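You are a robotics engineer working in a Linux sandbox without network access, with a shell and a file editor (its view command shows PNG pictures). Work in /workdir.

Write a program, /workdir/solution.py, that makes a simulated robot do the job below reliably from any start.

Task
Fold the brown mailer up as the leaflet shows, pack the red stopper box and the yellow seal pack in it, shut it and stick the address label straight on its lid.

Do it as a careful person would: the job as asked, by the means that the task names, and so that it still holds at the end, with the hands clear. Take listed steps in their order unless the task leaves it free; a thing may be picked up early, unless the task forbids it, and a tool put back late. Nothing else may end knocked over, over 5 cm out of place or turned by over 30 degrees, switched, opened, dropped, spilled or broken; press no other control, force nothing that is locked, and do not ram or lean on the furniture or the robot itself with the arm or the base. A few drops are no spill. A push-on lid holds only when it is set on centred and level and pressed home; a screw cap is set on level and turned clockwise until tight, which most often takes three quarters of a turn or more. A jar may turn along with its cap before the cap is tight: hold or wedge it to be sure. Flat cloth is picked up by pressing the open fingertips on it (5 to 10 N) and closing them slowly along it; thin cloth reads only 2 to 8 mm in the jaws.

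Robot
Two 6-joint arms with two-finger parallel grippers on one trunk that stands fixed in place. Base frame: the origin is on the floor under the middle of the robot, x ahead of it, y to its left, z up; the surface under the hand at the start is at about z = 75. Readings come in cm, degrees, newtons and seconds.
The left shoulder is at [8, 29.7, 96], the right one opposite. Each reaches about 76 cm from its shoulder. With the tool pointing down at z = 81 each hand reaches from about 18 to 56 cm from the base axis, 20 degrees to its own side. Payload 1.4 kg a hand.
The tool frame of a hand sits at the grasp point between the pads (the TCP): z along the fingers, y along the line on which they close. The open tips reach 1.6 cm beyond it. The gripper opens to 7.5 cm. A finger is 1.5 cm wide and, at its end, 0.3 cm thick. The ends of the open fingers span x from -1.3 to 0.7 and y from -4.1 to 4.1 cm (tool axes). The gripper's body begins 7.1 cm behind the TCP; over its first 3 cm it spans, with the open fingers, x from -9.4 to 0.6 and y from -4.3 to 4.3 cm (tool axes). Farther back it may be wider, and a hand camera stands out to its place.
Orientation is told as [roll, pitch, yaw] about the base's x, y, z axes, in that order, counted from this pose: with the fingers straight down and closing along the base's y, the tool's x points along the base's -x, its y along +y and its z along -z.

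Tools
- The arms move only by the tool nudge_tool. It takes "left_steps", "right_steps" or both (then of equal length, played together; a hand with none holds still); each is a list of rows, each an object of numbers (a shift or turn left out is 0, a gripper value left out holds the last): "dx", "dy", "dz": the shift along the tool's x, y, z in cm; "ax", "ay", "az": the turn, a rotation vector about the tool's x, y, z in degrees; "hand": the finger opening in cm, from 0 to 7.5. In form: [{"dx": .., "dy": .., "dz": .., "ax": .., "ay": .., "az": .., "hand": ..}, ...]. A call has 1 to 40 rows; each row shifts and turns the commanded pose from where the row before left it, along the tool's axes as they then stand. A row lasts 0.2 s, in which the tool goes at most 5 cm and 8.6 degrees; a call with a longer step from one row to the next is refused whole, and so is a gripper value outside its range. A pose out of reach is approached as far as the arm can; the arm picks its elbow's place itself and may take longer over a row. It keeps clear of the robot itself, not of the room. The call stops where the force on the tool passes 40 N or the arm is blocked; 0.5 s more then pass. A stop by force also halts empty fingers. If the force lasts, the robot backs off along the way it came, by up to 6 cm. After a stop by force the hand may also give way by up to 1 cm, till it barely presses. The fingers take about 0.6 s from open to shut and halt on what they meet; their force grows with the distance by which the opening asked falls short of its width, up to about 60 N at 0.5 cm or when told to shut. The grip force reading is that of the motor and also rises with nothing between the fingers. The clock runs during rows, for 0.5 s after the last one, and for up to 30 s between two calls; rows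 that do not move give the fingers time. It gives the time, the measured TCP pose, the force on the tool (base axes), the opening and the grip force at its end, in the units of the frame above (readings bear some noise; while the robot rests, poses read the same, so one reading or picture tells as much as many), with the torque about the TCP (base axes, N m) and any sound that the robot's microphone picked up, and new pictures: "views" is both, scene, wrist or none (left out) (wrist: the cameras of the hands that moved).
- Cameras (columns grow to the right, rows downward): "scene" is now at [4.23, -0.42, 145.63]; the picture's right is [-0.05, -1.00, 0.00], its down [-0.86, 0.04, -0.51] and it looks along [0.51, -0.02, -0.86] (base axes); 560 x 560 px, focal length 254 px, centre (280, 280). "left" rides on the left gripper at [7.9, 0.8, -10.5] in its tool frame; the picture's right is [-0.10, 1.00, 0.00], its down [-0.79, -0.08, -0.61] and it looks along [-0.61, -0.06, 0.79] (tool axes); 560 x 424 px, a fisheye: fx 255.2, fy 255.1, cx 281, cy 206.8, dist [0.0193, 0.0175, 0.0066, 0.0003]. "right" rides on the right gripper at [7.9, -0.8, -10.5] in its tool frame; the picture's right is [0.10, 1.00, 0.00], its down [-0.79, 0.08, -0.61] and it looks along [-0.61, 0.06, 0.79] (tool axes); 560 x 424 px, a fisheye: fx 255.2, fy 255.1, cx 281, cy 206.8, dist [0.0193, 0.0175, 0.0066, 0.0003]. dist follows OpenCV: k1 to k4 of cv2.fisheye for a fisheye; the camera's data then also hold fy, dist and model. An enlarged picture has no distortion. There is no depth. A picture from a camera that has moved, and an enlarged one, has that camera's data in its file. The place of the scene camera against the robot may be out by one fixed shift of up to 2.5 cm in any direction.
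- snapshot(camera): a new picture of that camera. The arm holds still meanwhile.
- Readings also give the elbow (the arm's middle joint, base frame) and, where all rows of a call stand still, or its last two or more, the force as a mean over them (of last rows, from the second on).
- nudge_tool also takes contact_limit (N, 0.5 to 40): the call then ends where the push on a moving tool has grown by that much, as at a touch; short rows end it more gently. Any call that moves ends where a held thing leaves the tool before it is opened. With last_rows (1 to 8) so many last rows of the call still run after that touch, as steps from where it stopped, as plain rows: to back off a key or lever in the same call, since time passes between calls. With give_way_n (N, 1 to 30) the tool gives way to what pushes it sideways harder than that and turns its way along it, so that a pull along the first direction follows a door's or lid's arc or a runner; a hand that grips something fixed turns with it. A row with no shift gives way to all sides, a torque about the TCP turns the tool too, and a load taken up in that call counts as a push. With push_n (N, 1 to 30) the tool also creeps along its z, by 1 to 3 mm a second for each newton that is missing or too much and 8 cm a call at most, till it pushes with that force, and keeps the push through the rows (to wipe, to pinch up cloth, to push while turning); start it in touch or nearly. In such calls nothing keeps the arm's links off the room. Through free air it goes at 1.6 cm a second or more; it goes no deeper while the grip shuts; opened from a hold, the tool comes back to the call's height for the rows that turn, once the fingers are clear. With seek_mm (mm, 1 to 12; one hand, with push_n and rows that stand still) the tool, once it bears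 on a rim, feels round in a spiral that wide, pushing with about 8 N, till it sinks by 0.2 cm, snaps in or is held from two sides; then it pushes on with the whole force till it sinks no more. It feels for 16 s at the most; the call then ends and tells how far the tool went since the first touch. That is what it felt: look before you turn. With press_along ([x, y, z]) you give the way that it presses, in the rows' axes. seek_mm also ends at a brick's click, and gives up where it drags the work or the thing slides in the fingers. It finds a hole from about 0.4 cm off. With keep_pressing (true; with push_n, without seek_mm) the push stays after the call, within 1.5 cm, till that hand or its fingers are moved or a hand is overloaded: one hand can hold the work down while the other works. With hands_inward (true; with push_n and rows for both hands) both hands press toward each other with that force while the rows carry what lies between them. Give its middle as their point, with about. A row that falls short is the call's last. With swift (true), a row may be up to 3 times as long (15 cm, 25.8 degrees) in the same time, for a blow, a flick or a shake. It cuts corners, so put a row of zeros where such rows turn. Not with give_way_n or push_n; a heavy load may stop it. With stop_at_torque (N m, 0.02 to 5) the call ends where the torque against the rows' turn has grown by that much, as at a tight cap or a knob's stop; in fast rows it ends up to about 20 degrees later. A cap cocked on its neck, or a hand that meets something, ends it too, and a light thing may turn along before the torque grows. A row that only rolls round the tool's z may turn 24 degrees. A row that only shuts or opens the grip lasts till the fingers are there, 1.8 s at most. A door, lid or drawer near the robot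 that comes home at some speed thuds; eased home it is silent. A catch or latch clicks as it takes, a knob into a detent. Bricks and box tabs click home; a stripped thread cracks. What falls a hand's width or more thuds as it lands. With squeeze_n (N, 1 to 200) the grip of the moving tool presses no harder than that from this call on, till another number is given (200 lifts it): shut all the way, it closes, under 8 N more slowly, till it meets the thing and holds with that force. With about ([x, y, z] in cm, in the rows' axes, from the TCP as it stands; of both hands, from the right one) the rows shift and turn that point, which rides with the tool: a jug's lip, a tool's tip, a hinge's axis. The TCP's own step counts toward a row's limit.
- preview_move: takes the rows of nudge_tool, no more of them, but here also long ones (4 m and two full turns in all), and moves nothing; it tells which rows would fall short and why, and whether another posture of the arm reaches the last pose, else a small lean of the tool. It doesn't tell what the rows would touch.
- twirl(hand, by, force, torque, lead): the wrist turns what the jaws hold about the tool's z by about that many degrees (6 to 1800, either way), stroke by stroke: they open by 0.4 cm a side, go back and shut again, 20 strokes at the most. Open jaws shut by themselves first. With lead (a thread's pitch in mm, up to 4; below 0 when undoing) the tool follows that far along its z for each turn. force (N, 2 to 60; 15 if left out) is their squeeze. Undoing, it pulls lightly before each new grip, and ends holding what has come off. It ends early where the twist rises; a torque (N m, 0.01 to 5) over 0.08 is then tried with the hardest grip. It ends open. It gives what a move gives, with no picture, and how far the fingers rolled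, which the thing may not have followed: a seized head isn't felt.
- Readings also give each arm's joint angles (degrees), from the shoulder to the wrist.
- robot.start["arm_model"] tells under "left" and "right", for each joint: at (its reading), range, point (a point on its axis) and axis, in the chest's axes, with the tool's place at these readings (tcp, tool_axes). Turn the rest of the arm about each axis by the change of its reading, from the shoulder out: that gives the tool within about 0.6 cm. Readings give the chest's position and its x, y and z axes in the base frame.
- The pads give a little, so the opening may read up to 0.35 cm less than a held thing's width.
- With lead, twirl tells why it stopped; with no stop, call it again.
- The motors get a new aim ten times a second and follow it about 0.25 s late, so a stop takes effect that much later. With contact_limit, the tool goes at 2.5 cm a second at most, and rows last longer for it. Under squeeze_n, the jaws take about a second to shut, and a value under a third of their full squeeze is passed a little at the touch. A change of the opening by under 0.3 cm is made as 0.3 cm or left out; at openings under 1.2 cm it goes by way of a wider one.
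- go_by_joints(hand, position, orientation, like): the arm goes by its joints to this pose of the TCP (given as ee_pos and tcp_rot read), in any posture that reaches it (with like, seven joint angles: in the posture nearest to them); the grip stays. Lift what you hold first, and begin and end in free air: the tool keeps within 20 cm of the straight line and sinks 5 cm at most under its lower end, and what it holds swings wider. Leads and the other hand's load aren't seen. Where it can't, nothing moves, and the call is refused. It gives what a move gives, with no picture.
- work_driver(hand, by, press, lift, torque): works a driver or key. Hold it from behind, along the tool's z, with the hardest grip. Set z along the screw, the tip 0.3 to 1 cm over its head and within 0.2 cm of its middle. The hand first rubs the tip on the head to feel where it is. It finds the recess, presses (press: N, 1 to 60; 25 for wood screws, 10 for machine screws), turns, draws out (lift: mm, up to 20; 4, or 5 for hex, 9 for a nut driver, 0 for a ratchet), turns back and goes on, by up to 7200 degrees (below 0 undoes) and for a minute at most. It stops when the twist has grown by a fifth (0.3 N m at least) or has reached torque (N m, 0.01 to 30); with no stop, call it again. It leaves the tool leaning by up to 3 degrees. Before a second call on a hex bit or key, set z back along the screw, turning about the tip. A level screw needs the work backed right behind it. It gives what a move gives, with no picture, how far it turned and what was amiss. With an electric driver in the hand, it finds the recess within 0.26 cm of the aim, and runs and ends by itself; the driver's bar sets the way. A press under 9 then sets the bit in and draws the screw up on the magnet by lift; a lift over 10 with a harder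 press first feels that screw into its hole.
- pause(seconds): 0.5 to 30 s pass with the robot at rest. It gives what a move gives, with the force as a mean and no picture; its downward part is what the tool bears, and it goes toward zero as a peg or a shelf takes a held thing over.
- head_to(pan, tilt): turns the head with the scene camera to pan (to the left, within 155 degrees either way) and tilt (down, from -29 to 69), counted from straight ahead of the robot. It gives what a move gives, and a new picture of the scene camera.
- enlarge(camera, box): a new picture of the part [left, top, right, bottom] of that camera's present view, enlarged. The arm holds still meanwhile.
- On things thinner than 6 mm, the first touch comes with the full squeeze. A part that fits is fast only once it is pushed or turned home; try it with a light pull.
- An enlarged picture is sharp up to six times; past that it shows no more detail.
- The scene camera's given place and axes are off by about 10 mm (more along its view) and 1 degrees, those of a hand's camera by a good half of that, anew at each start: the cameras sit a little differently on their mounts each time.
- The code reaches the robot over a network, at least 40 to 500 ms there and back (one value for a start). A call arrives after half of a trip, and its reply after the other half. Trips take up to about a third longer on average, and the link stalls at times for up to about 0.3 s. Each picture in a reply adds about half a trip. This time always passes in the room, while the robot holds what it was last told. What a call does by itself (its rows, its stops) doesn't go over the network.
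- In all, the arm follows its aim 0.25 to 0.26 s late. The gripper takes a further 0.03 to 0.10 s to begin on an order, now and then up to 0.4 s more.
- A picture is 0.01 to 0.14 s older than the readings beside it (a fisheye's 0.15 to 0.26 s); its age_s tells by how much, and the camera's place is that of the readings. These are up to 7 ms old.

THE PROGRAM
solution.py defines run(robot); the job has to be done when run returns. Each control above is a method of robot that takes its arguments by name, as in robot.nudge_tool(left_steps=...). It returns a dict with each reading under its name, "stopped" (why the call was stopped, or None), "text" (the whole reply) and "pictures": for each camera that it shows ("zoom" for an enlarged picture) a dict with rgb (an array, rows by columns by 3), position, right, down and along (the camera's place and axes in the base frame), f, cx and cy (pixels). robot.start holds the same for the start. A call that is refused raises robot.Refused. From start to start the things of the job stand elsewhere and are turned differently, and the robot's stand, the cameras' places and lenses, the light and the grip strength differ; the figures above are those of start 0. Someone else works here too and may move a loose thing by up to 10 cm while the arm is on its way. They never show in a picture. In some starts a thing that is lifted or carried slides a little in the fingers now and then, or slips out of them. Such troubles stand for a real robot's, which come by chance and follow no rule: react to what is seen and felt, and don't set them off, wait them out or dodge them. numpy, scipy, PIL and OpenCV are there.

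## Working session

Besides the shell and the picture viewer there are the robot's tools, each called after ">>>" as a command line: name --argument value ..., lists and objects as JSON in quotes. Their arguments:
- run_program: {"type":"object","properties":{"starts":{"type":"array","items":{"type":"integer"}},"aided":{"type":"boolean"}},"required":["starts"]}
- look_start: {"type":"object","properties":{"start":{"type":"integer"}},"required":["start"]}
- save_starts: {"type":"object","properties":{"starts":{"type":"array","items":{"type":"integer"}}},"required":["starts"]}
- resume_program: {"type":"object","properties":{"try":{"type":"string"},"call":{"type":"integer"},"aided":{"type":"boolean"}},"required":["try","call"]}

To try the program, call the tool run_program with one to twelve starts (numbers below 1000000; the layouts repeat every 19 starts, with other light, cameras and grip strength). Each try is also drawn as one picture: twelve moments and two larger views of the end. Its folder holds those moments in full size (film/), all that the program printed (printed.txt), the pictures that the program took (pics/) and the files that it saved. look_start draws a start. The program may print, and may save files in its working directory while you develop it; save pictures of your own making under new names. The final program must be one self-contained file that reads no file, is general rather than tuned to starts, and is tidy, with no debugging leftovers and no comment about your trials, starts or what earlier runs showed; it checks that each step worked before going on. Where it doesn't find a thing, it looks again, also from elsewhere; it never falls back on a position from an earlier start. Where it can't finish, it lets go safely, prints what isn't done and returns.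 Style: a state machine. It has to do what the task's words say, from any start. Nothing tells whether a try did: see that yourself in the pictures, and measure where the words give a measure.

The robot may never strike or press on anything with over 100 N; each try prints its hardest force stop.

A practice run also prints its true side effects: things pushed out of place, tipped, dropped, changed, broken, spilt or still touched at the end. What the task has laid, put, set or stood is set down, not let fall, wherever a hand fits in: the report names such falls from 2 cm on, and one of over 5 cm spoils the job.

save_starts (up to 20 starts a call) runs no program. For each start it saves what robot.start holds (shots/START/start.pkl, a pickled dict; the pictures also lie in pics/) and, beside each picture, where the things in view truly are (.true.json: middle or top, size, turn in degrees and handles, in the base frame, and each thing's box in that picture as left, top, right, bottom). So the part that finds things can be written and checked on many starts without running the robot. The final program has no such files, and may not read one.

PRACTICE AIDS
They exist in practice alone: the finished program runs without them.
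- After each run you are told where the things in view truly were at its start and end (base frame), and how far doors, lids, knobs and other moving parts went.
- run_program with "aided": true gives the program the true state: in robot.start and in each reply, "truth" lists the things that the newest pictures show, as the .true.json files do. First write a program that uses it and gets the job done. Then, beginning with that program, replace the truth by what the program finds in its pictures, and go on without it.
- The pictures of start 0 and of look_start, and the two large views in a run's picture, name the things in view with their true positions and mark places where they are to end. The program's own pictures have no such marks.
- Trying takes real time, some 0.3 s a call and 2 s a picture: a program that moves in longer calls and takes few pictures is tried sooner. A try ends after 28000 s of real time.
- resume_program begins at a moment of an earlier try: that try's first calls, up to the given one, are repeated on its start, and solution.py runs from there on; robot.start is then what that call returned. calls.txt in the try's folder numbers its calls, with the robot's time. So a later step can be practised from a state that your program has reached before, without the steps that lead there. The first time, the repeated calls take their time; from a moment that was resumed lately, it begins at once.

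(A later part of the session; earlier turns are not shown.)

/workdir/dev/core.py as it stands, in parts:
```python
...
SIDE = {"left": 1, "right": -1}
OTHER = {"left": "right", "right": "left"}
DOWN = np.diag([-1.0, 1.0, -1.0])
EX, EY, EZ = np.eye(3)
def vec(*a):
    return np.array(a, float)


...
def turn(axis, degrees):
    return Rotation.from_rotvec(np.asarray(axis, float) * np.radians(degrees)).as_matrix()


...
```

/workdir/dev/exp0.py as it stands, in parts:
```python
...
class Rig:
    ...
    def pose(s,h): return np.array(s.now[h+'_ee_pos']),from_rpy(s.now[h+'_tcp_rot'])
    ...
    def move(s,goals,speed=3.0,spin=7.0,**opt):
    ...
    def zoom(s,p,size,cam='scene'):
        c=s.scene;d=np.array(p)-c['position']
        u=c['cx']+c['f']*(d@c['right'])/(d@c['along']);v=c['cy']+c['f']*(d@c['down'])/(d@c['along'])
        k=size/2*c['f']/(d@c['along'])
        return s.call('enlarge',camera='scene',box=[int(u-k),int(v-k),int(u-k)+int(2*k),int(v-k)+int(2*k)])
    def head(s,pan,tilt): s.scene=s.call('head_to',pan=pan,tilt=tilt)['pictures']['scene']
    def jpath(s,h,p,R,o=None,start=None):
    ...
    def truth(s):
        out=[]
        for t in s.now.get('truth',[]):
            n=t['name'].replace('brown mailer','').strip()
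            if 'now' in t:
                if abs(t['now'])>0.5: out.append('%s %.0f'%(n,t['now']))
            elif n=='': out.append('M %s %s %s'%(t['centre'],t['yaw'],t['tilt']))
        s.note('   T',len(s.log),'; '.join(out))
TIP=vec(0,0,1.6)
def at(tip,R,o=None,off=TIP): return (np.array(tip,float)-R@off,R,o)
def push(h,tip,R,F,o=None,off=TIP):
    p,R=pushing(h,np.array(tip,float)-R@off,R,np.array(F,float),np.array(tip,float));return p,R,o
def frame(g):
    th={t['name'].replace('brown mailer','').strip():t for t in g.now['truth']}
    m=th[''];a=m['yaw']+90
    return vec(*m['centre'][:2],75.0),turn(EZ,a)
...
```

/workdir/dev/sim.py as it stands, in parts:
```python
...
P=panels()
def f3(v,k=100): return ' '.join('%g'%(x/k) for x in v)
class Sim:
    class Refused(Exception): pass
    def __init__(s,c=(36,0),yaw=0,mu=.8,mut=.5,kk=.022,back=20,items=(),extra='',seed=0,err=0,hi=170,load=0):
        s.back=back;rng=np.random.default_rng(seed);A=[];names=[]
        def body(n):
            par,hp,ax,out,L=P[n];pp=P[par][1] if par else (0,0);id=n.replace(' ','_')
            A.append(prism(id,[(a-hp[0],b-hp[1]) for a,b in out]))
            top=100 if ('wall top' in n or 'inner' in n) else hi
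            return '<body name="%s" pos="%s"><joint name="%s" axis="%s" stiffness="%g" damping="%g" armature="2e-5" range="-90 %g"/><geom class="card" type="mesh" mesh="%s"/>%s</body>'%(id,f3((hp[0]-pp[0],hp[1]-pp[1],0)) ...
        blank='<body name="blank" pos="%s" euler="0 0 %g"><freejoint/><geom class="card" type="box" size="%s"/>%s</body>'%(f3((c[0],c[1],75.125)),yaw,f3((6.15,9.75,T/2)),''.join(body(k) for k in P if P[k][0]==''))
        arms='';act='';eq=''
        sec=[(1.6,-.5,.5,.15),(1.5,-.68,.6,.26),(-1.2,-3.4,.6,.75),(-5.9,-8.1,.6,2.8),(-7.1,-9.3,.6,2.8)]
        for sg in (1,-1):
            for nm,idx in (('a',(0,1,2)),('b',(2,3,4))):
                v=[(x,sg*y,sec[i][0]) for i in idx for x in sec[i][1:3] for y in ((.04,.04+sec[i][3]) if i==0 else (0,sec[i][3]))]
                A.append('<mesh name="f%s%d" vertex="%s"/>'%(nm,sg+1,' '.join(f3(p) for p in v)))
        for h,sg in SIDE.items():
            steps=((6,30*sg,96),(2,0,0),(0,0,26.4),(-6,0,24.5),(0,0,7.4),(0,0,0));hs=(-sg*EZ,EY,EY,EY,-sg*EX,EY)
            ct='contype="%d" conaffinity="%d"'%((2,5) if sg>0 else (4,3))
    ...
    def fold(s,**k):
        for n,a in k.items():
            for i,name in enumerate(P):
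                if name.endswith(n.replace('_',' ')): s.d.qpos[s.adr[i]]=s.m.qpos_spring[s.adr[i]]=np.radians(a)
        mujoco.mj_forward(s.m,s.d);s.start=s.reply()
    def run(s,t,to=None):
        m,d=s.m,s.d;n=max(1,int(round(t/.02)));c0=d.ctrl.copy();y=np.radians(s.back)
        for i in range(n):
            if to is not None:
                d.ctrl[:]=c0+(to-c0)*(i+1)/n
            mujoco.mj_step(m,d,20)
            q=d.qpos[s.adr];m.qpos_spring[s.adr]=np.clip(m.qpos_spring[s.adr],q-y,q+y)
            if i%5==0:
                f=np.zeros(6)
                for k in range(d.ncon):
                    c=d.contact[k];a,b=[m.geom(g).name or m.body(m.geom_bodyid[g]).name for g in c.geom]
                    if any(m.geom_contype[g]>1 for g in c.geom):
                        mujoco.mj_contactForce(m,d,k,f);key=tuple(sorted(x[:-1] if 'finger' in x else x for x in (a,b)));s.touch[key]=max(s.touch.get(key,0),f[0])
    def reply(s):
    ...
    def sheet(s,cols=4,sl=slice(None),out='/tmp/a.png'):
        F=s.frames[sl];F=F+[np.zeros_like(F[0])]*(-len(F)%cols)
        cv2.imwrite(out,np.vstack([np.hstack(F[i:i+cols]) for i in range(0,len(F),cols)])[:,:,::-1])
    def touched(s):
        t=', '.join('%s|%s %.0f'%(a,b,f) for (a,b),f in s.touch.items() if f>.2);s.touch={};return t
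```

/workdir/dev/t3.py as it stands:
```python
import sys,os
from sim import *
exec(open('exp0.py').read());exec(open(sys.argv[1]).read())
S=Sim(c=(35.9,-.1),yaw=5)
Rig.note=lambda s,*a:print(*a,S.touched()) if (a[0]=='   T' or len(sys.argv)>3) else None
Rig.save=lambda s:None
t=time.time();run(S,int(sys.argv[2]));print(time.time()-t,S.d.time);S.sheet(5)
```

View /workdir/start0/pics/000_scene.png

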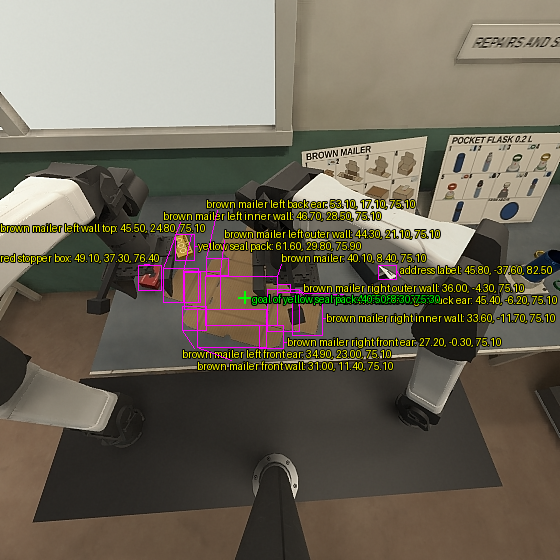

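View /workdir/dev/blank.png

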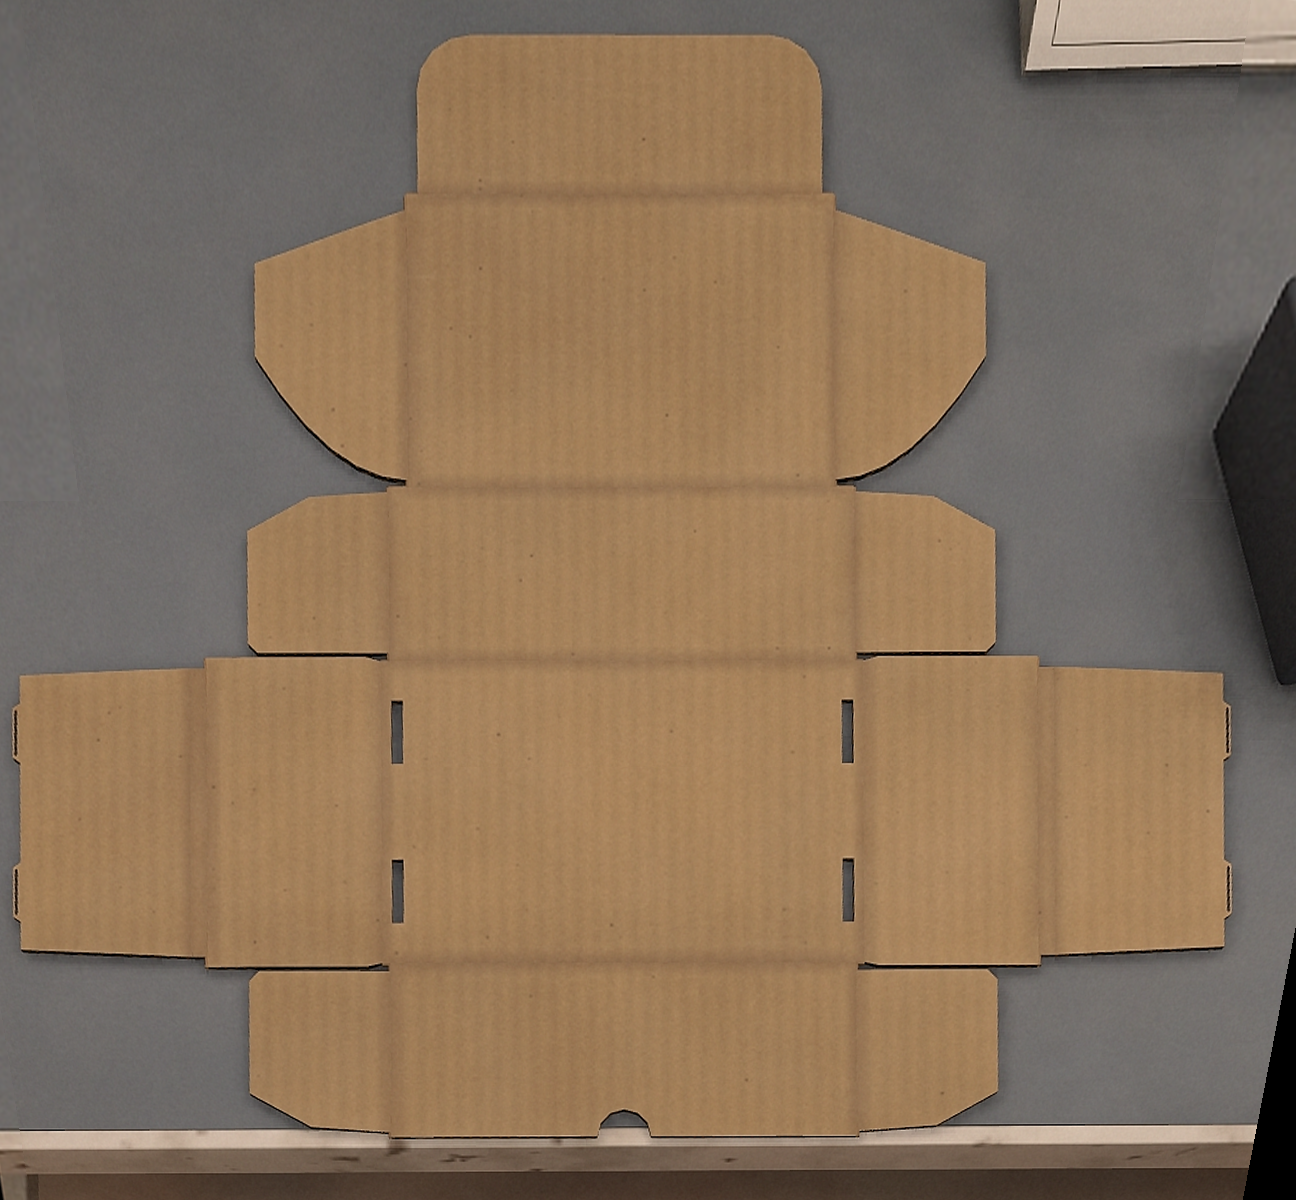

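```bash
cd /workdir; ls runs; ls runs/017_start9 runs/017_start9/pics | head -60; cat runs/017_start9/log.txt | head -80; cat dev/mont.py dev/fitg.py
```

```text
002_start16
003_start16
004_start16
005_start16
006_start16
008_start16
008_start35
008_start54
008_start73
009_start16
009_start35
009_start54
010_start16
010_start35
011_start16
011_start35
013_start14
013_start33
013_start52
015_start28
015_start47
015_start66
015_start9
016_start28
016_start9
017_start9
runs/017_start9:
calls.txt
film
film.png
log.pkl
log.txt
pics
printed.txt
solution.py

runs/017_start9/pics:
000_left.json
000_left.png
000_right.json
000_right.png
000_scene.json
000_scene.png
001_scene.json
001_scene.png
010_zoom.json
010_zoom.png
012_zoom.json
012_zoom.png
014_zoom.json
014_zoom.png
020_zoom.json
020_zoom.png
022_zoom.json
022_zoom.png
024_zoom.json
024_zoom.png
027_zoom.json
027_zoom.png
029_zoom.json
029_zoom.png
032_zoom.json
032_zoom.png
034_zoom.json
034_zoom.png
037_zoom.json
037_zoom.png
039_zoom.json
039_zoom.png
042_zoom.json
042_zoom.png
045_zoom.json
045_zoom.png
2 left t 3.1 at [27.97 32.   95.04] err [-0.03  0.    0.04] [-0.2  0.4 -0.1] F [0.8, 0.4, 0.9] o 7.5 room 19
3 right t 5.7 at [45.6  -6.52 78.47] err [0.09 0.18 0.17] [-0.3 -0.4 -0.1] F [0.9, 0.5, 1.8] o 0.0 room 37
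4 right t 8.9 at [45.4  -6.86 76.62] err [1.53 2.17 4.6 ] [ 5.9 -2.8 -0.5] F [-1.1, 0.5, 13.3] o 0.0 room 40
----- lift left 5.6 5 1 (20, 40) 0.7
5 left t 12.2 at [43.77 13.45 78.71] err [ 0.02 -0.04  0.34] [-0.1 -0.3 -0. ] F [1.1, -0.5, 0.5] o 7.5 room 42
6 left t 15.6 at [43.72 11.7  77.18] err [-0.68  2.23  0.19] [4.2 1.9 0.5] F [-2.7, 5.3, 3.4] o 7.5 room 43
7 left t 17.2 at [43.77 10.84 78.51] err [-0.92  2.43  0.08] [4.6 2.3 0.1] F [-4.1, 4.6, 0.8] o 7.5 room 29
   T 8 M [35.9, -0.1, 75.2] -85.0 0; left back ear 23
9 left t 18.6 at [43.8   9.71 78.98] err [-0.88  2.32  0.9 ] [ 4.4  2.8 -0.1] F [-6.0, 6.7, 1.6] o 7.5 room 9
   T 10 M [35.9, -0.1, 75.2] -85.0 0; left back ear 42
11 left t 20.5 at [43.52 14.58 82.2 ] err [-0.11 -0.21 -0.17] [0.3 0.4 0.1] F [1.6, -0.8, 0.0] o 7.5 room 35
   T 12 M [35.9, -0.1, 75.2] -85.0 0; left back ear 16
----- sweep left 5.6 4.2
13 left t 22.7 at [43.28 18.16 77.73] err [-0.06  0.04  0.3 ] [ 0.1 -0.4 -0.1] F [0.9, 0.7, -0.1] o 0.0 room 54
14 left t 24.5 at [43.36 16.07 76.74] err [-0.23  0.84  0.11] [1.2 0.2 0.6] F [-1.7, 3.7, 1.8] o 0.0 room 55
15 left t 26.4 at [43.66 13.67 79.73] err [-0.19  0.77 -0.6 ] [1.9 0.7 0.5] F [-0.5, 2.7, 0.3] o 0.0 room 55
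   T 16 M [35.9, -0.1, 75.2] -85.0 0; left back ear 55
17 left t 28.1 at [43.69 15.14 77.94] err [0.08 0.06 0.35] [ 0.7 -0.   0.2] F [-2.7, 0.6, 1.3] o 0.0 room 55
   T 18 M [35.9, -0.1, 75.2] -85.0 0; left back ear 36
19 left t 30.5 at [43.92 11.37 80.57] err [-0.06  0.49 -0.3 ] [1.  0.1 0.2] F [-1.9, 1.4, -0.5] o 0.0 room 55
   T 20 M [35.9, -0.1, 75.2] -85.0 0; left back ear 85
21 left t 32.9 at [43.67 14.57 78.86] err [ 0.03 -0.07  0.27] [ 0.6 -0.   0.2] F [0.6, -0.3, 0.3] o 0.0 room 55
   T 22 M [35.9, -0.1, 75.2] -85.0 0; left back ear 46
23 left t 35.7 at [43.9   9.43 80.58] err [-0.25  0.56  0.03] [ 0.6 -0.   0.2] F [-4.3, 2.2, 0.5] o 0.0 room 51
   T 24 M [35.9, -0.1, 75.2] -85.0 0; left back ear 107
25 left t 38.1 at [43.84 13.95 79.72] err [ 0.15 -0.14  0.4 ] [ 0.4 -0.2  0.2] F [0.1, 0.4, 0.7] o 0.0 room 55
   T 26 M [35.9, -0.1, 75.2] -85.0 0; left back ear 56
27 left t 40.9 at [44.2   7.12 79.87] err [-0.13  0.16  0.41] [0.3 0.  0.1] F [-5.2, 2.2, 1.1] o 0.0 room 35
   T 28 M [35.9, -0.1, 75.2] -85.0 0; left back ear 134
29 left t 43.6 at [43.82 13.24 79.87] err [ 0.07 -0.15 -0.05] [ 0.4  0.2 -0.1] F [1.4, -0.2, 0.6] o 0.0 room 55
   T 30 M [35.9, -0.1, 75.2] -85.0 0; left back ear 70
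31 left t 47.4 at [44.37  5.53 78.16] err [-0.07 -0.15  0.45] [-0.4  0.2 -0.2] F [5.3, -3.5, 0.1] o 0.0 room 14
   T 32 M [35.9, -0.1, 75.2] -85.0 0; left back ear 165
33 left t 50.8 at [43.91 12.43 80.24] err [ 0.09 -0.16 -0.11] [0.3 0.1 0.2] F [1.7, -0.7, -1.5] o 0.0 room 55
   T 34 M [35.9, -0.1, 75.2] -85.0 0; left back ear 87
   T 36 M [35.9, -0.1, 75.2] -85.0 0; left back ear 87
import sys,glob
from PIL import Image,ImageDraw
def mont(files,out='/tmp/a.png',cols=3,size=560):
    rows=(len(files)+cols-1)//cols
    ims=[Image.open(f).convert('RGB') for f in files]
    ims=[i.resize((size,int(size*i.height/i.width)),Image.LANCZOS) for i in ims]
    hh=max(i.height for i in ims)
    W=Image.new('RGB',(cols*size,rows*hh))
    for i,(f,im) in enumerate(zip(files,ims)):
        ImageDraw.Draw(im).text((3,3),f.split('/')[-1][:-4],fill=(255,255,0))
        W.paste(im,(i%cols*size,i//cols*hh))
    W.save(out)
if __name__=='__main__':
    run=sorted(glob.glob('/workdir/runs/%03d_*'%int(sys.argv[1])))[0]
    f=sorted(glob.glob(run+'/pics/*%s.png'%sys.argv[2]))
    print(len(f))
    f=eval('f[%s]'%sys.argv[3]) if ',' not in sys.argv[3] else [f[i] for i in eval(sys.argv[3])]
    mont(f,cols=int(sys.argv[4]) if len(sys.argv)>4 else 3,size=int(sys.argv[5]) if len(sys.argv)>5 else 560)
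import pickle,re,collections
from core import *
from scipy.optimize import minimize
def segd(a,b,c,d):
    # min distance between segments (batched), by sampling+projection
    t=np.linspace(0,1,9)[:,None,None];p=a+(b-a)*t;e=d-c
    s=np.clip(((p-c)*e).sum(-1)/np.maximum((e*e).sum(-1),1e-9),0,1)
    return np.linalg.norm(p-c-s[...,None]*e,axis=-1).min(0)
def parts(h,poses,o=7.5):
    O=collections.defaultdict(list);s=SIDE[h]
    for p,R in poses:
        q,_=joints_for(h,p,R);pts,dirs,_,_=chain(h,q);T=lambda *a:p+R@vec(*a)
        f=unit(pts[3]-pts[2]);up=np.cross(f,dirs[2])*-1
        f2=turn(dirs[2],13.76)@f;e2=pts[3]-f2*24.5
        for k,v in dict(upper=(pts[1],pts[2]),fore=(e2,pts[3]),link=(pts[3],pts[4]),motor=(T(-4.4,0,-16.6),T(-4.4,0,-10)),cam=(T(7.9,.8*s,-10.5),T(9,.8*s,-12)),
            f1=(T(0,(o/2+.15),1.3),T(0,(o/2+.15),-7)),f2=(T(0,-(o/2+.15),1.3),T(0,-(o/2+.15),-7)),w1=(T(0,(o/2+.15),1.3),T(-8,(o/2+.15),-7)),w2=(T(0,-(o/2+.15),1.3),T(-8,-(o/2+.15),-7)),b1=(T(0,3.5,-8.5),T(-8.5,3.5,-8.5)),b2=(T(0,-3.5,-8.5),T(-8.5,-3.5,-8.5))).items(): O[k].append(v)
    return {k:np.array(v).transpose(1,0,2) for k,v in O.items()}
if __name__=='__main__':
  ok=[];bad=[];ok2=[];bad2=[]
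  for f in ('016_start9','016_start28'):
    for W,r in pickle.load(open('../runs/%s/prev.pkl'%f,'rb')):
        ms=re.findall(r'(left|right) hand would fall short: row (\d+)[^(]*\(row \d+: ([^;]*);',r)
        n=len(W['left']);first=min([int(m[1]) for m in ms]+[n+1])
        if 'REF' in r: continue
        why=[m for m in ms if int(m[1])==first]
        if len(W)==1:
            ok+=W['left'][max(0,first-8):first-1:2]+W['left'][max(0,first-2):first-1]
            if why and 'body' in why[0][2] and first>8: bad.append(W['left'][first-1])
        else:
            if first>9:
                ok2+=[(W['left'][k],W['right'][k]) for k in range(max(8,first-6),first-1)]
                if why and 'other' in why[0][2]: bad2.append((W['left'][first-1],W['right'][first-1]))
  print(len(ok),len(bad),len(ok2),len(bad2))
  def feats(poses):
    A=parts('left',poses);n=len(poses);F={}
    rep=lambda *a:np.tile(vec(*a),(n,1))
    B=dict(trunk=(rep(0,0,20),rep(0,0,140)),beam=(rep(3,0,91),rep(3,30,91)),base=(rep(6,30,90),rep(6,30,96)),upper=A['upper'])
    for a in A:
        for b in B:
            if a in ('upper',) or (a=='fore' and b=='upper'): continue
            F[a,b]=segd(*A[a],*B[b])
    F['cam','fore']=segd(*A['cam'],*A['fore'])
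    return F
  def report(Fo,Fb):
    lo={k:Fo[k].min() for k in Fo};m=np.array([Fb[k]-lo[k] for k in Fo]);K=list(Fo);c=collections.Counter(m.argmin(0))
    for i,n in c.most_common(): print(K[i],n,'least ok %.1f'%lo[K[i]],np.round(np.percentile(m[i][m.argmin(0)==i],[0,25,50,75,100]),1))
  report(feats(ok),feats(bad))
  def feats2(pp):
    A=parts('left',[x[0] for x in pp]);B=parts('right',[x[1] for x in pp]);F={}
    g=lambda k:k.rstrip('12')
    for a in A:
        for b in B:
            k=tuple(sorted((g(a),g(b))));F[k]=np.minimum(F.get(k,1e9),segd(*A[a],*B[b]))
    return F
  report(feats2(ok2),feats2(bad2))
```

```bash
cd /workdir/dev; python - <<'E'
s=open('sim.py').read()
s=s.replace("kk=.022,back=20,","kk=.015,back=14,")
s=s.replace("q=d.qpos[s.adr];m.qpos_spring[s.adr]=np.clip(m.qpos_spring[s.adr],q-y,q+y)",
"""q=d.qpos[s.adr];r0=m.qpos_spring[s.adr];ex=np.maximum(0,np.abs(q-r0)-y-s.set*.724)*.58;m.qpos_spring[s.adr]=r0+np.sign(q-r0)*ex;s.set+=ex
            for k,(h,sg) in enumerate(SIDE.items()):
                if not d.eq_active[k] and np.linalg.norm(d.site(h+'tab').xpos-d.site(h+'slot').xpos)<s.snap/100: d.eq_active[k]=1;s.touch['CLICK',h]=1""")
s=s.replace("""s.back=back;rng""","""s.back=back;s.set=np.zeros(len(P));s.snap=.3;rng""")
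s=s.replace("""''.join(body(k) for k in P if P[k][0]==n))""","""''.join(body(k) for k in P if P[k][0]==n)+('<site name="%stab" pos="%s"/>'%(n.split()[0],f3((0,SIDE[n.split()[0]]*7.05,0))) if 'inner' in n else ''))""")
s=s.replace("""''.join(body(k) for k in P if P[k][0]==''))""","""''.join(body(k) for k in P if P[k][0]=='')+''.join('<site name="%sslot" pos="%s"/>'%(h,f3((0,sg*9.15,.04))) for h,sg in SIDE.items()))""")
s=s.replace("arms='';act='';eq=''","arms='';act='';eq=''.join('<connect site1=\"%stab\" site2=\"%sslot\" active=\"false\" solref=\".01 1\"/>'%(h,h) for h in SIDE)")
s=s.replace("s.d.qpos[s.adr[i]]=s.m.qpos_spring[s.adr[i]]=np.radians(a)","s.d.qpos[s.adr[i]]=np.radians(a[0] if type(a)==tuple else a);s.set[i]=s.m.qpos_spring[s.adr[i]]=np.radians(a[1] if type(a)==tuple else a)")
s=s.replace("hi=170","hi=175")
s=s.replace("    def touched(s):","""    def state(s):
        import copy
        return dict(qpos=s.d.qpos.copy(),ctrl=s.d.ctrl.copy(),eq=s.d.eq_active.copy(),spring=s.m.qpos_spring.copy(),set=s.set.copy(),cmd=dict(s.cmd),open=dict(s.open),fr=s.m.actuator_forcerange.copy(),t=s.d.time)
    def restore(s,a):
        s.d.qpos[:]=a['qpos'];s.d.qvel[:]=0;s.d.ctrl[:]=a['ctrl'];s.d.eq_active[:]=a['eq'];s.m.qpos_spring[:]=a['spring'];s.set=a['set'].copy();s.cmd=dict(a['cmd']);s.open=dict(a['open']);s.m.actuator_forcerange[:]=a['fr'];s.d.time=a['t']
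        mujoco.mj_forward(s.m,s.d);s.start=s.reply()
    def touched(s):""")
open('sim.py','w').write(s)
E
python t3.py e3.py 0; python - <<'E'
import pickle
L=pickle.load(open('/workdir/runs/017_start9/log.pkl','rb'))
r=L[8][2];print(r.keys());print(L[7][2]['text'][:1500])
for t in L[8][2].get('truth',[])[:30]: print(t)
E
```

```text
   T 8 M [35.9, -0.1, 75.1] -85 0; left back ear 26 back_wall|right fingera 8, left fingera|table 6, left fingera|left_back_ear 5
   T 10 M [35.9, -0.1, 75.1] -85 0; left back ear 44 back_wall|right fingera 8, left fingera|left_back_ear 5
   T 12 M [35.9, -0.1, 75.1] -85 0; left back ear 17 back_wall|right fingera 8, left fingera|left_back_ear 4
   T 16 M [35.9, -0.1, 75.1] -85 0; left back ear 61 back_wall|right fingera 8, left fingera|left_back_ear 2
   T 18 M [35.9, -0.1, 75.1] -85 0; left back ear 34 back_wall|right fingera 8, left fingera|left_back_ear 1
   T 20 M [35.9, -0.1, 75.1] -85 0; left back ear 84 back_wall|right fingera 8, left fingera|left_back_ear 2
   T 22 M [35.9, -0.1, 75.1] -85 0; left back ear 44 back_wall|right fingera 8, left fingera|left_back_ear 2
   T 24 M [35.9, -0.1, 75.1] -85 0; left back ear 107 back_wall|right fingera 8, left fingera|left_back_ear 2
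   T 26 M [35.9, -0.1, 75.1] -85 0; left back ear 55 back_wall|right fingera 8, left fingera|left_back_ear 2
   T 28 M [35.9, -0.1, 75.1] -85 0; left back ear 131 back_wall|right fingera 8, left fingera|left_back_ear 3
   T 30 M [35.9, -0.1, 75.1] -85 0; left back ear 70 back_wall|right fingera 8, left fingera|left_back_ear 3
   T 32 M [35.9, -0.1, 75.1] -85 0; left back ear 154 back_wall|right fingera 8, left fingera|left_back_ear 3
   T 34 M [35.9, -0.1, 75.1] -85 0; left back ear 84 back_wall|right fingera 8, left fingera|left_back_ear 3
   T 36 M [35.9, -0.1, 75.1] -85 0; left back ear 84 back_wall|right fingera 8
13.742598533630371 50.199999999973706
dict_keys(['stopped', 'text', 'time', 'left_ee_pos', 'left_tcp_rot', 'left_ft_force', 'left_moment', 'left_opening', 'left_grasp_force', 'left_joint angles', 'left_elbow', 'right_ee_pos', 'right_tcp_rot', 'right_ft_force', 'right_moment', 'right_opening', 'right_grasp_force', 'right_joint angles', 'right_elbow', "left joints allow a turn about the tool's z of", 'chest position', 'chest axes', 'head pan, tilt', 'truth', 'pictures'])
6.83 times; it has an f, cx and cy of its own
{'name': 'brown mailer', 'centre': [35.9, -0.1, 75.2], 'size': [19.6, 12.3, 0.3], 'yaw': -85.0, 'tilt': 0, 'foot_top_z': [75.0, 75.3]}
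{'name': 'red stopper box', 'centre': [49.5, 30.2, 76.4], 'size': [7.5, 5.6, 2.8], 'yaw': 166.0, 'tilt': 0, 'foot_top_z': [75.0, 77.8]}
{'name': 'brown mailer inside', 'top': [36.3, 0.0, 75.3], 'size': [15.2, 9.6], 'yaw': -85.0}
{'name': 'yellow seal pack', 'centre': [71.4, 25.8, 75.9], 'size': [9.5, 5.2, 1.8], 'yaw': 138.0, 'tilt': 0, 'foot_top_z': [75.0, 76.8]}
{'name': 'address label', 'centre': [41.0, -39.5, 82.5], 'size': [6.0, 8.5, 0.0], 'yaw': -91.0, 'tilt': 0, 'foot_top_z': [82.4, 82.6]}
{'name': 'brown mailer left back ear', 'centre': [44.3, 12.3, 77.0], 'handles': [[43.8, 13.9, 78.4]], 'moves': 'turns', 'axis': [1.0, 0.09, 0.0], 'pivot': [44.7, 10.3, 75.1], 'now': 41.7, 'shut_open': [90.0, 0.0]}
{'name': 'brown mailer right back ear', 'centre': [46.5, -11.4, 75.1], 'handles': [[46.3, -13.6, 75.2]], 'moves': 'turns', 'axis': [-1.0, -0.09, 0.0], 'pivot': [46.5, -8.6, 75.1], 'now': 0.0, 'shut_open': [90.0, 0.0]}
{'name': 'brown mailer back wall', 'centre': [45.5, 0.8, 75.1], 'moves': 'turns', 'axis': [0.09, -1.0, 0.0], 'pivot': [42.0, 0.5, 75.1], 'now': 0.0, 'shut_open': [90.0, 0.0]}
{'name': 'brown mailer left outer wall', 'centre': [34.6, 13.3, 75.2], 'moves': 'turns', 'axis': [1.0, 0.09, 0.0], 'pivot': [35.0, 9.7, 75.2], 'now': -0.0, 'shut_open': [90.0, 0.0]}
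{'name': 'brown mailer right outer wall', 'centre': [37.1, -13.4, 75.2], 'moves': 'turns', 'axis': [-1.0, -0.09, 0.0], 'pivot': [36.8, -9.8, 75.2], 'now': 0.0, 'shut_open': [90.0, 0.0]}
{'name': 'brown mailer left lid wing', 'centre': [54.0, 13.0, 75.2], 'handles': [[55.0, 15.9, 75.2]], 'moves': 'turns', 'axis': [1.0, 0.09, 0.0], 'pivot': [54.1, 10.4, 75.2], 'now': 0.0, 'shut_open': [90.0, 0.0]}
{'name': 'brown mailer right lid wing', 'centre': [56.1, -9.6, 75.2], 'handles': [[57.6, -12.2, 75.2]], 'moves': 'turns', 'axis': [-1.0, -0.09, 0.0], 'pivot': [55.7, -6.9, 75.1], 'now': 0.0, 'shut_open': [90.0, 0.0]}
{'name': 'brown mailer left wall top', 'centre': [34.3, 17.2, 75.2], 'moves': 'turns', 'axis': [1.0, 0.09, 0.0], 'pivot': [34.3, 16.8, 75.2], 'now': -0.0, 'shut_open': [90.0, 0.0]}
{'name': 'brown mailer lid', 'centre': [55.0, 1.7, 75.1], 'moves': 'turns', 'axis': [0.09, -1.0, 0.0], 'pivot': [49.1, 1.2, 75.1], 'now': 0.0, 'shut_open': [90.0, 0.0]}
{'name': 'brown mailer right wall top', 'centre': [37.5, -17.3, 75.2], 'moves': 'turns', 'axis': [-1.0, -0.09, 0.0], 'pivot': [37.4, -16.9, 75.2], 'now': -0.0, 'shut_open': [90.0, 0.0]}
{'name': 'brown mailer left inner wall', 'centre': [33.9, 21.0, 75.2], 'handles': [[33.7, 23.7, 75.2]], 'moves': 'turns', 'axis': [1.0, 0.09, 0.0], 'pivot': [34.2, 17.5, 75.2], 'now': -0.0, 'shut_open': [90.0, 0.0]}
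```

```bash
cd /workdir/dev
cat > f1.py <<'E'
class Frame:
    """The mailer's frame as one hand sees it: u toward the lid, w toward that hand's side, z up."""
    def __init__(s,h,o,M): s.h,s.o,s.M,s.s=h,o,M,SIDE[h]
    def d(s,u,w,z): return s.M@vec(u,s.s*w,z)
    def p(s,u,w,z): return s.o+s.d(u,w,z)
    def R(s,yaw=0,out=0,back=0):
        return s.M@turn(EX,-s.s*out)@turn(EY,-back)@turn(EZ,-s.s*yaw)@DOWN
    def way(s,tip,R,o=0,finger=0,F=None):
        # finger: -1 the inner one (at yaw 0; the near one at yaw 90), +1 the outer one
        off=TIP+vec(0,s.s*finger*o/2,0);t=s.p(*tip);R=s.R(*R)
        return at(t,R,o,off) if F is None else push(s.h,t,R,s.d(*F),o,off)
def fr(g,h): return Frame(h,*g.box)
def see(g,size=50):
    g.zoom(g.box[0]+EZ*4,size);g.truth();g.box=frame(g)
def go(g,h,ways,**k): return g.move({h:ways},**k)
def rise(g,h,dz=14,o=None):
    p,R=g.pose(h);go(g,h,[(p,R,None),(p+EZ*dz,R,o)],speed=2)
def away(g,h,o=0): go(g,h,g.jpath(h,vec(30,SIDE[h]*27,93),DOWN,o))
def press(g,h,u,w,R,F=15,o=0,high=12):
    f=fr(g,h)
    go(g,h,g.jpath(h,*f.way((u,w,high),R,o))+[f.way((u,w,1.5),R,o)])
    go(g,h,[f.way((u,w,.25),R,o),f.way((u,w,.25),R,o,F=(0,0,-F))],speed=.6)
def arc(r,a,n=0):
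    a=np.radians(a);return r*np.cos(a)+n*np.sin(a),r*np.sin(a)-n*np.cos(a)
def back_ear(g,h):
    f=fr(g,h);k=OTHER[h];U=8.5;b=P_['earback']
    press(g,k,U,5.5,(0,15,b))
    go(g,h,g.jpath(h,*f.way((U,16.4,9),(0,7,b),7.5,1))+[f.way((U,16.4,1.3),(0,7,b),7.5,1)])
    go(g,h,[f.way((U,16.4,0),(0,7,b),7.5,1,(0,0,-3)),f.way((U,15.1,0),(0,7,b),7.5,1,(0,-5,-3))],speed=.5)
    W=[]
    for a in (7,14,21,28,35,42):
        w,z=arc(5.6,a);fw,fz=arc(-5,a,-1)
        W.append(f.way((U,9.48+w,z+.3),(0,7-.6*a,b),7.5,1,(0,fw,fz)))
    go(g,h,W,speed=.6)
    go(g,h,[f.way((U,15.2,5),(0,-15,b),7.5,1),f.way((U,17,6),(0,7,b),7.5,1),f.way((U,17.3,4),(0,35,b),0),f.way((U,16.6,1.2),(0,35,b),0)])
    see(g)
    W=[f.way((U,16,.3),(0,35,b)),f.way((U,13.7,.4),(0,35,b))]
    for a in range(20,171,15):
        w,z=arc(4.2,a,.3);fw,fz=arc(0,a,-1.5)
        W.append(f.way((U,9.48+w,z+.12),(0,35-max(0,a-110)*.5,b),F=(0,fw,fz)))
    W.append(f.way((U,5.5,.6),(0,5,b),F=(0,0,-5)))
    go(g,h,W,speed=1);see(g)
    go(g,h,[f.way((U,6,3),(0,5,b)),f.way((U,9,5),(0,10,b)),f.way((U,11,9),(0,10,b))],speed=1.5)
    rise(g,k,10);see(g)
def front_wall(g,h):
    f=fr(g,h);k=OTHER[h];V=3
    press(g,k,4,-V+1,(90,14,0))
    go(g,h,g.jpath(h,*f.way((-14.5,V,9),(90,0,9),3.5,-1))+[f.way((-14.5,V,1.3),(90,0,9),3.5,-1)])
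    go(g,h,[f.way((-14.5,V,0),(90,0,9),3.5,-1,(0,0,-3)),f.way((-13.15,V,0),(90,0,9),3.5,-1,(6,0,-3))],speed=.5)
    W=[]
    for a in (7,14,21,28,35,42):
        u,z=arc(7,a);fu,fz=arc(-6,a,-1.5)
        W.append(f.way((-6.15-u,V,z+.3),(90,0,9-.4*a),3.5,-1,(-fu,0,fz)))
    go(g,h,W,speed=.6);see(g)
    L=P_['wallback']
    go(g,h,[f.way((-13.2,V,5.5),(90,0,0),3.5,-1),f.way((-15,V,6),(90,0,9),3.5,-1),f.way((-15,V,4),(90,0,L),0),f.way((-14.3,V,1.2),(90,0,L),0)])
    see(g)
    W=[f.way((-13.8,V,.3),(90,0,L)),f.way((-12.2,V,.5),(90,0,L))]
    for a in range(20,171,15):
        u,z=arc(5.6,a,.3);fu,fz=arc(0,a,-1.5-a/60)
        W.append(f.way((-6.15-u,V,z+.12),(90,0,min(32,L+a/8)),F=(-fu,0,fz)))
    W.append(f.way((-.9,V,.6),(90,0,28),F=(0,0,-8)))
    go(g,h,W,speed=1);see(g)
    go(g,h,[f.way((-1.5,V,3),(90,0,30)),f.way((-5,V,5.5),(90,0,30)),f.way((-9,V,8),(90,0,20)),f.way((-9,V+6,13),(90,0,10))],speed=1.5)
    see(g)
P_=dict(earback=8,wallback=24)
def stage(g,n):
    if n==0: away(g,'left');see(g)
    if n==1: back_ear(g,'left')
    if n==2: back_ear(g,'right')
    if n==3: away(g,'left');away(g,'right');front_wall(g,'right')
E
cat > t4.py <<'E'
# t4.py FILE first last [k=v ...]: run stages in the replica, from the saved state of the stage before
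import sys,os
from sim import *
exec(open('exp0.py').read());exec(open(sys.argv[1]).read())
O=dict(c=(40,3),yaw=0,tag='a',v=0,cols=4,film=0,az=200,el=35,size=50,sl=slice(None));K={}
for a in sys.argv[4:]:
    k,v=a.split('=');v=v if k=='tag' else eval(v)
    (O if k in O else P_ if k in P_ else K)[k]=v
S=Sim(c=O['c'],yaw=O['yaw'],**K);S.view=dict(az=O['az'],el=O['el'],size=O['size']);S.film=O['film']
first,last=int(sys.argv[2]),int(sys.argv[3])
if first: S.restore(pickle.load(open('/tmp/st_%s%d.pkl'%(O['tag'],first-1),'rb')))
Rig.note=lambda s,*a:print(*a,'#',S.touched()) if (a[0]=='   T' or O['v']) else None
g=Rig(S);g.cmd=dict(S.cmd);g.head(0,65);g.box=frame(g)
for n in range(first,last+1):
    print('== stage',n,'t %.0f'%S.d.time);stage(g,n);pickle.dump(S.state(),open('/tmp/st_%s%d.pkl'%(O['tag'],n),'wb'))
if S.frames: S.sheet(O['cols'],O['sl'])
E
time python t4.py f1.py 0 3
```

```text
== stage 0 t 0
   T 3 M [40.0, 3.0, 75.1] -90 0 # 
== stage 1 t 1
   T 10 M [40.0, 3.0, 75.1] -90 0; left back ear 18 # back_wall|right fingera 15, left fingera|table 14, left fingera|left_back_ear 5
   T 12 M [40.0, 3.0, 75.1] -90 0; left back ear 177 # back_wall|right fingera 15, left fingera|left_back_ear 6
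   T 15 M [40.0, 3.0, 75.1] -90 0; left back ear 94 # back_wall|right fingera 15, left fingera|left_back_ear 3
== stage 2 t 30
   T 22 M [40.0, 3.0, 75.1] -90 0; left back ear 91; right back ear 17 # left fingerb|left_back_ear 1, back_wall|left fingera 15, right fingera|table 8, right fingera|right_back_ear 5
   T 24 M [40.0, 3.0, 75.1] -90 0; left back ear 91; right back ear 177 # back_wall|left fingera 15, right fingera|right_back_ear 4
   T 27 M [40.0, 3.0, 75.1] -90 0; left back ear 94; right back ear 94 # back_wall|left fingera 15, right fingera|right_back_ear 3
== stage 3 t 56
   T 35 M [40.0, 3.0, 75.1] -90 0; front wall 12; left back ear 94; right back ear 94 # blank|left fingera 10, !ARMS|fore-b2 3, right fingera|table 12, front_wall|right fingera 5, !ARMS|fore-link 59, left2|right3 19
   T 37 M [40.0, 3.0, 75.1] -90 0; front wall 12; left back ear 94; right back ear 94 # !ARMS|fore-link 40, blank|left fingera 10, left2|right3 16, !GUARD right|b-deck 14
   T 39 M [40.1, 3.0, 75.1] -90 0; front wall 166; left front ear -58; left back ear 94; right front ear -58; right back ear 94 # !GUARD right|b-deck 12, blank|left fingera 8, front_wall|right fingera 11, !ARMS|b2-f2 23, !ARMS|b2-w2 28, !ARMS|b2-b2 18
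   T 41 M [40.1, 3.0, 75.1] -90 0; front wall 88; left front ear -25; left back ear 94; right front ear -25; right back ear 94 # !ARMS|b2-b2 10, blank|left fingera 8, front_wall|right fingera 11, !ARMS|b2-w2 22, !ARMS|b2-f2 7
real	0m31.758s
user	0m31.591s
sys	0m0.140s
```

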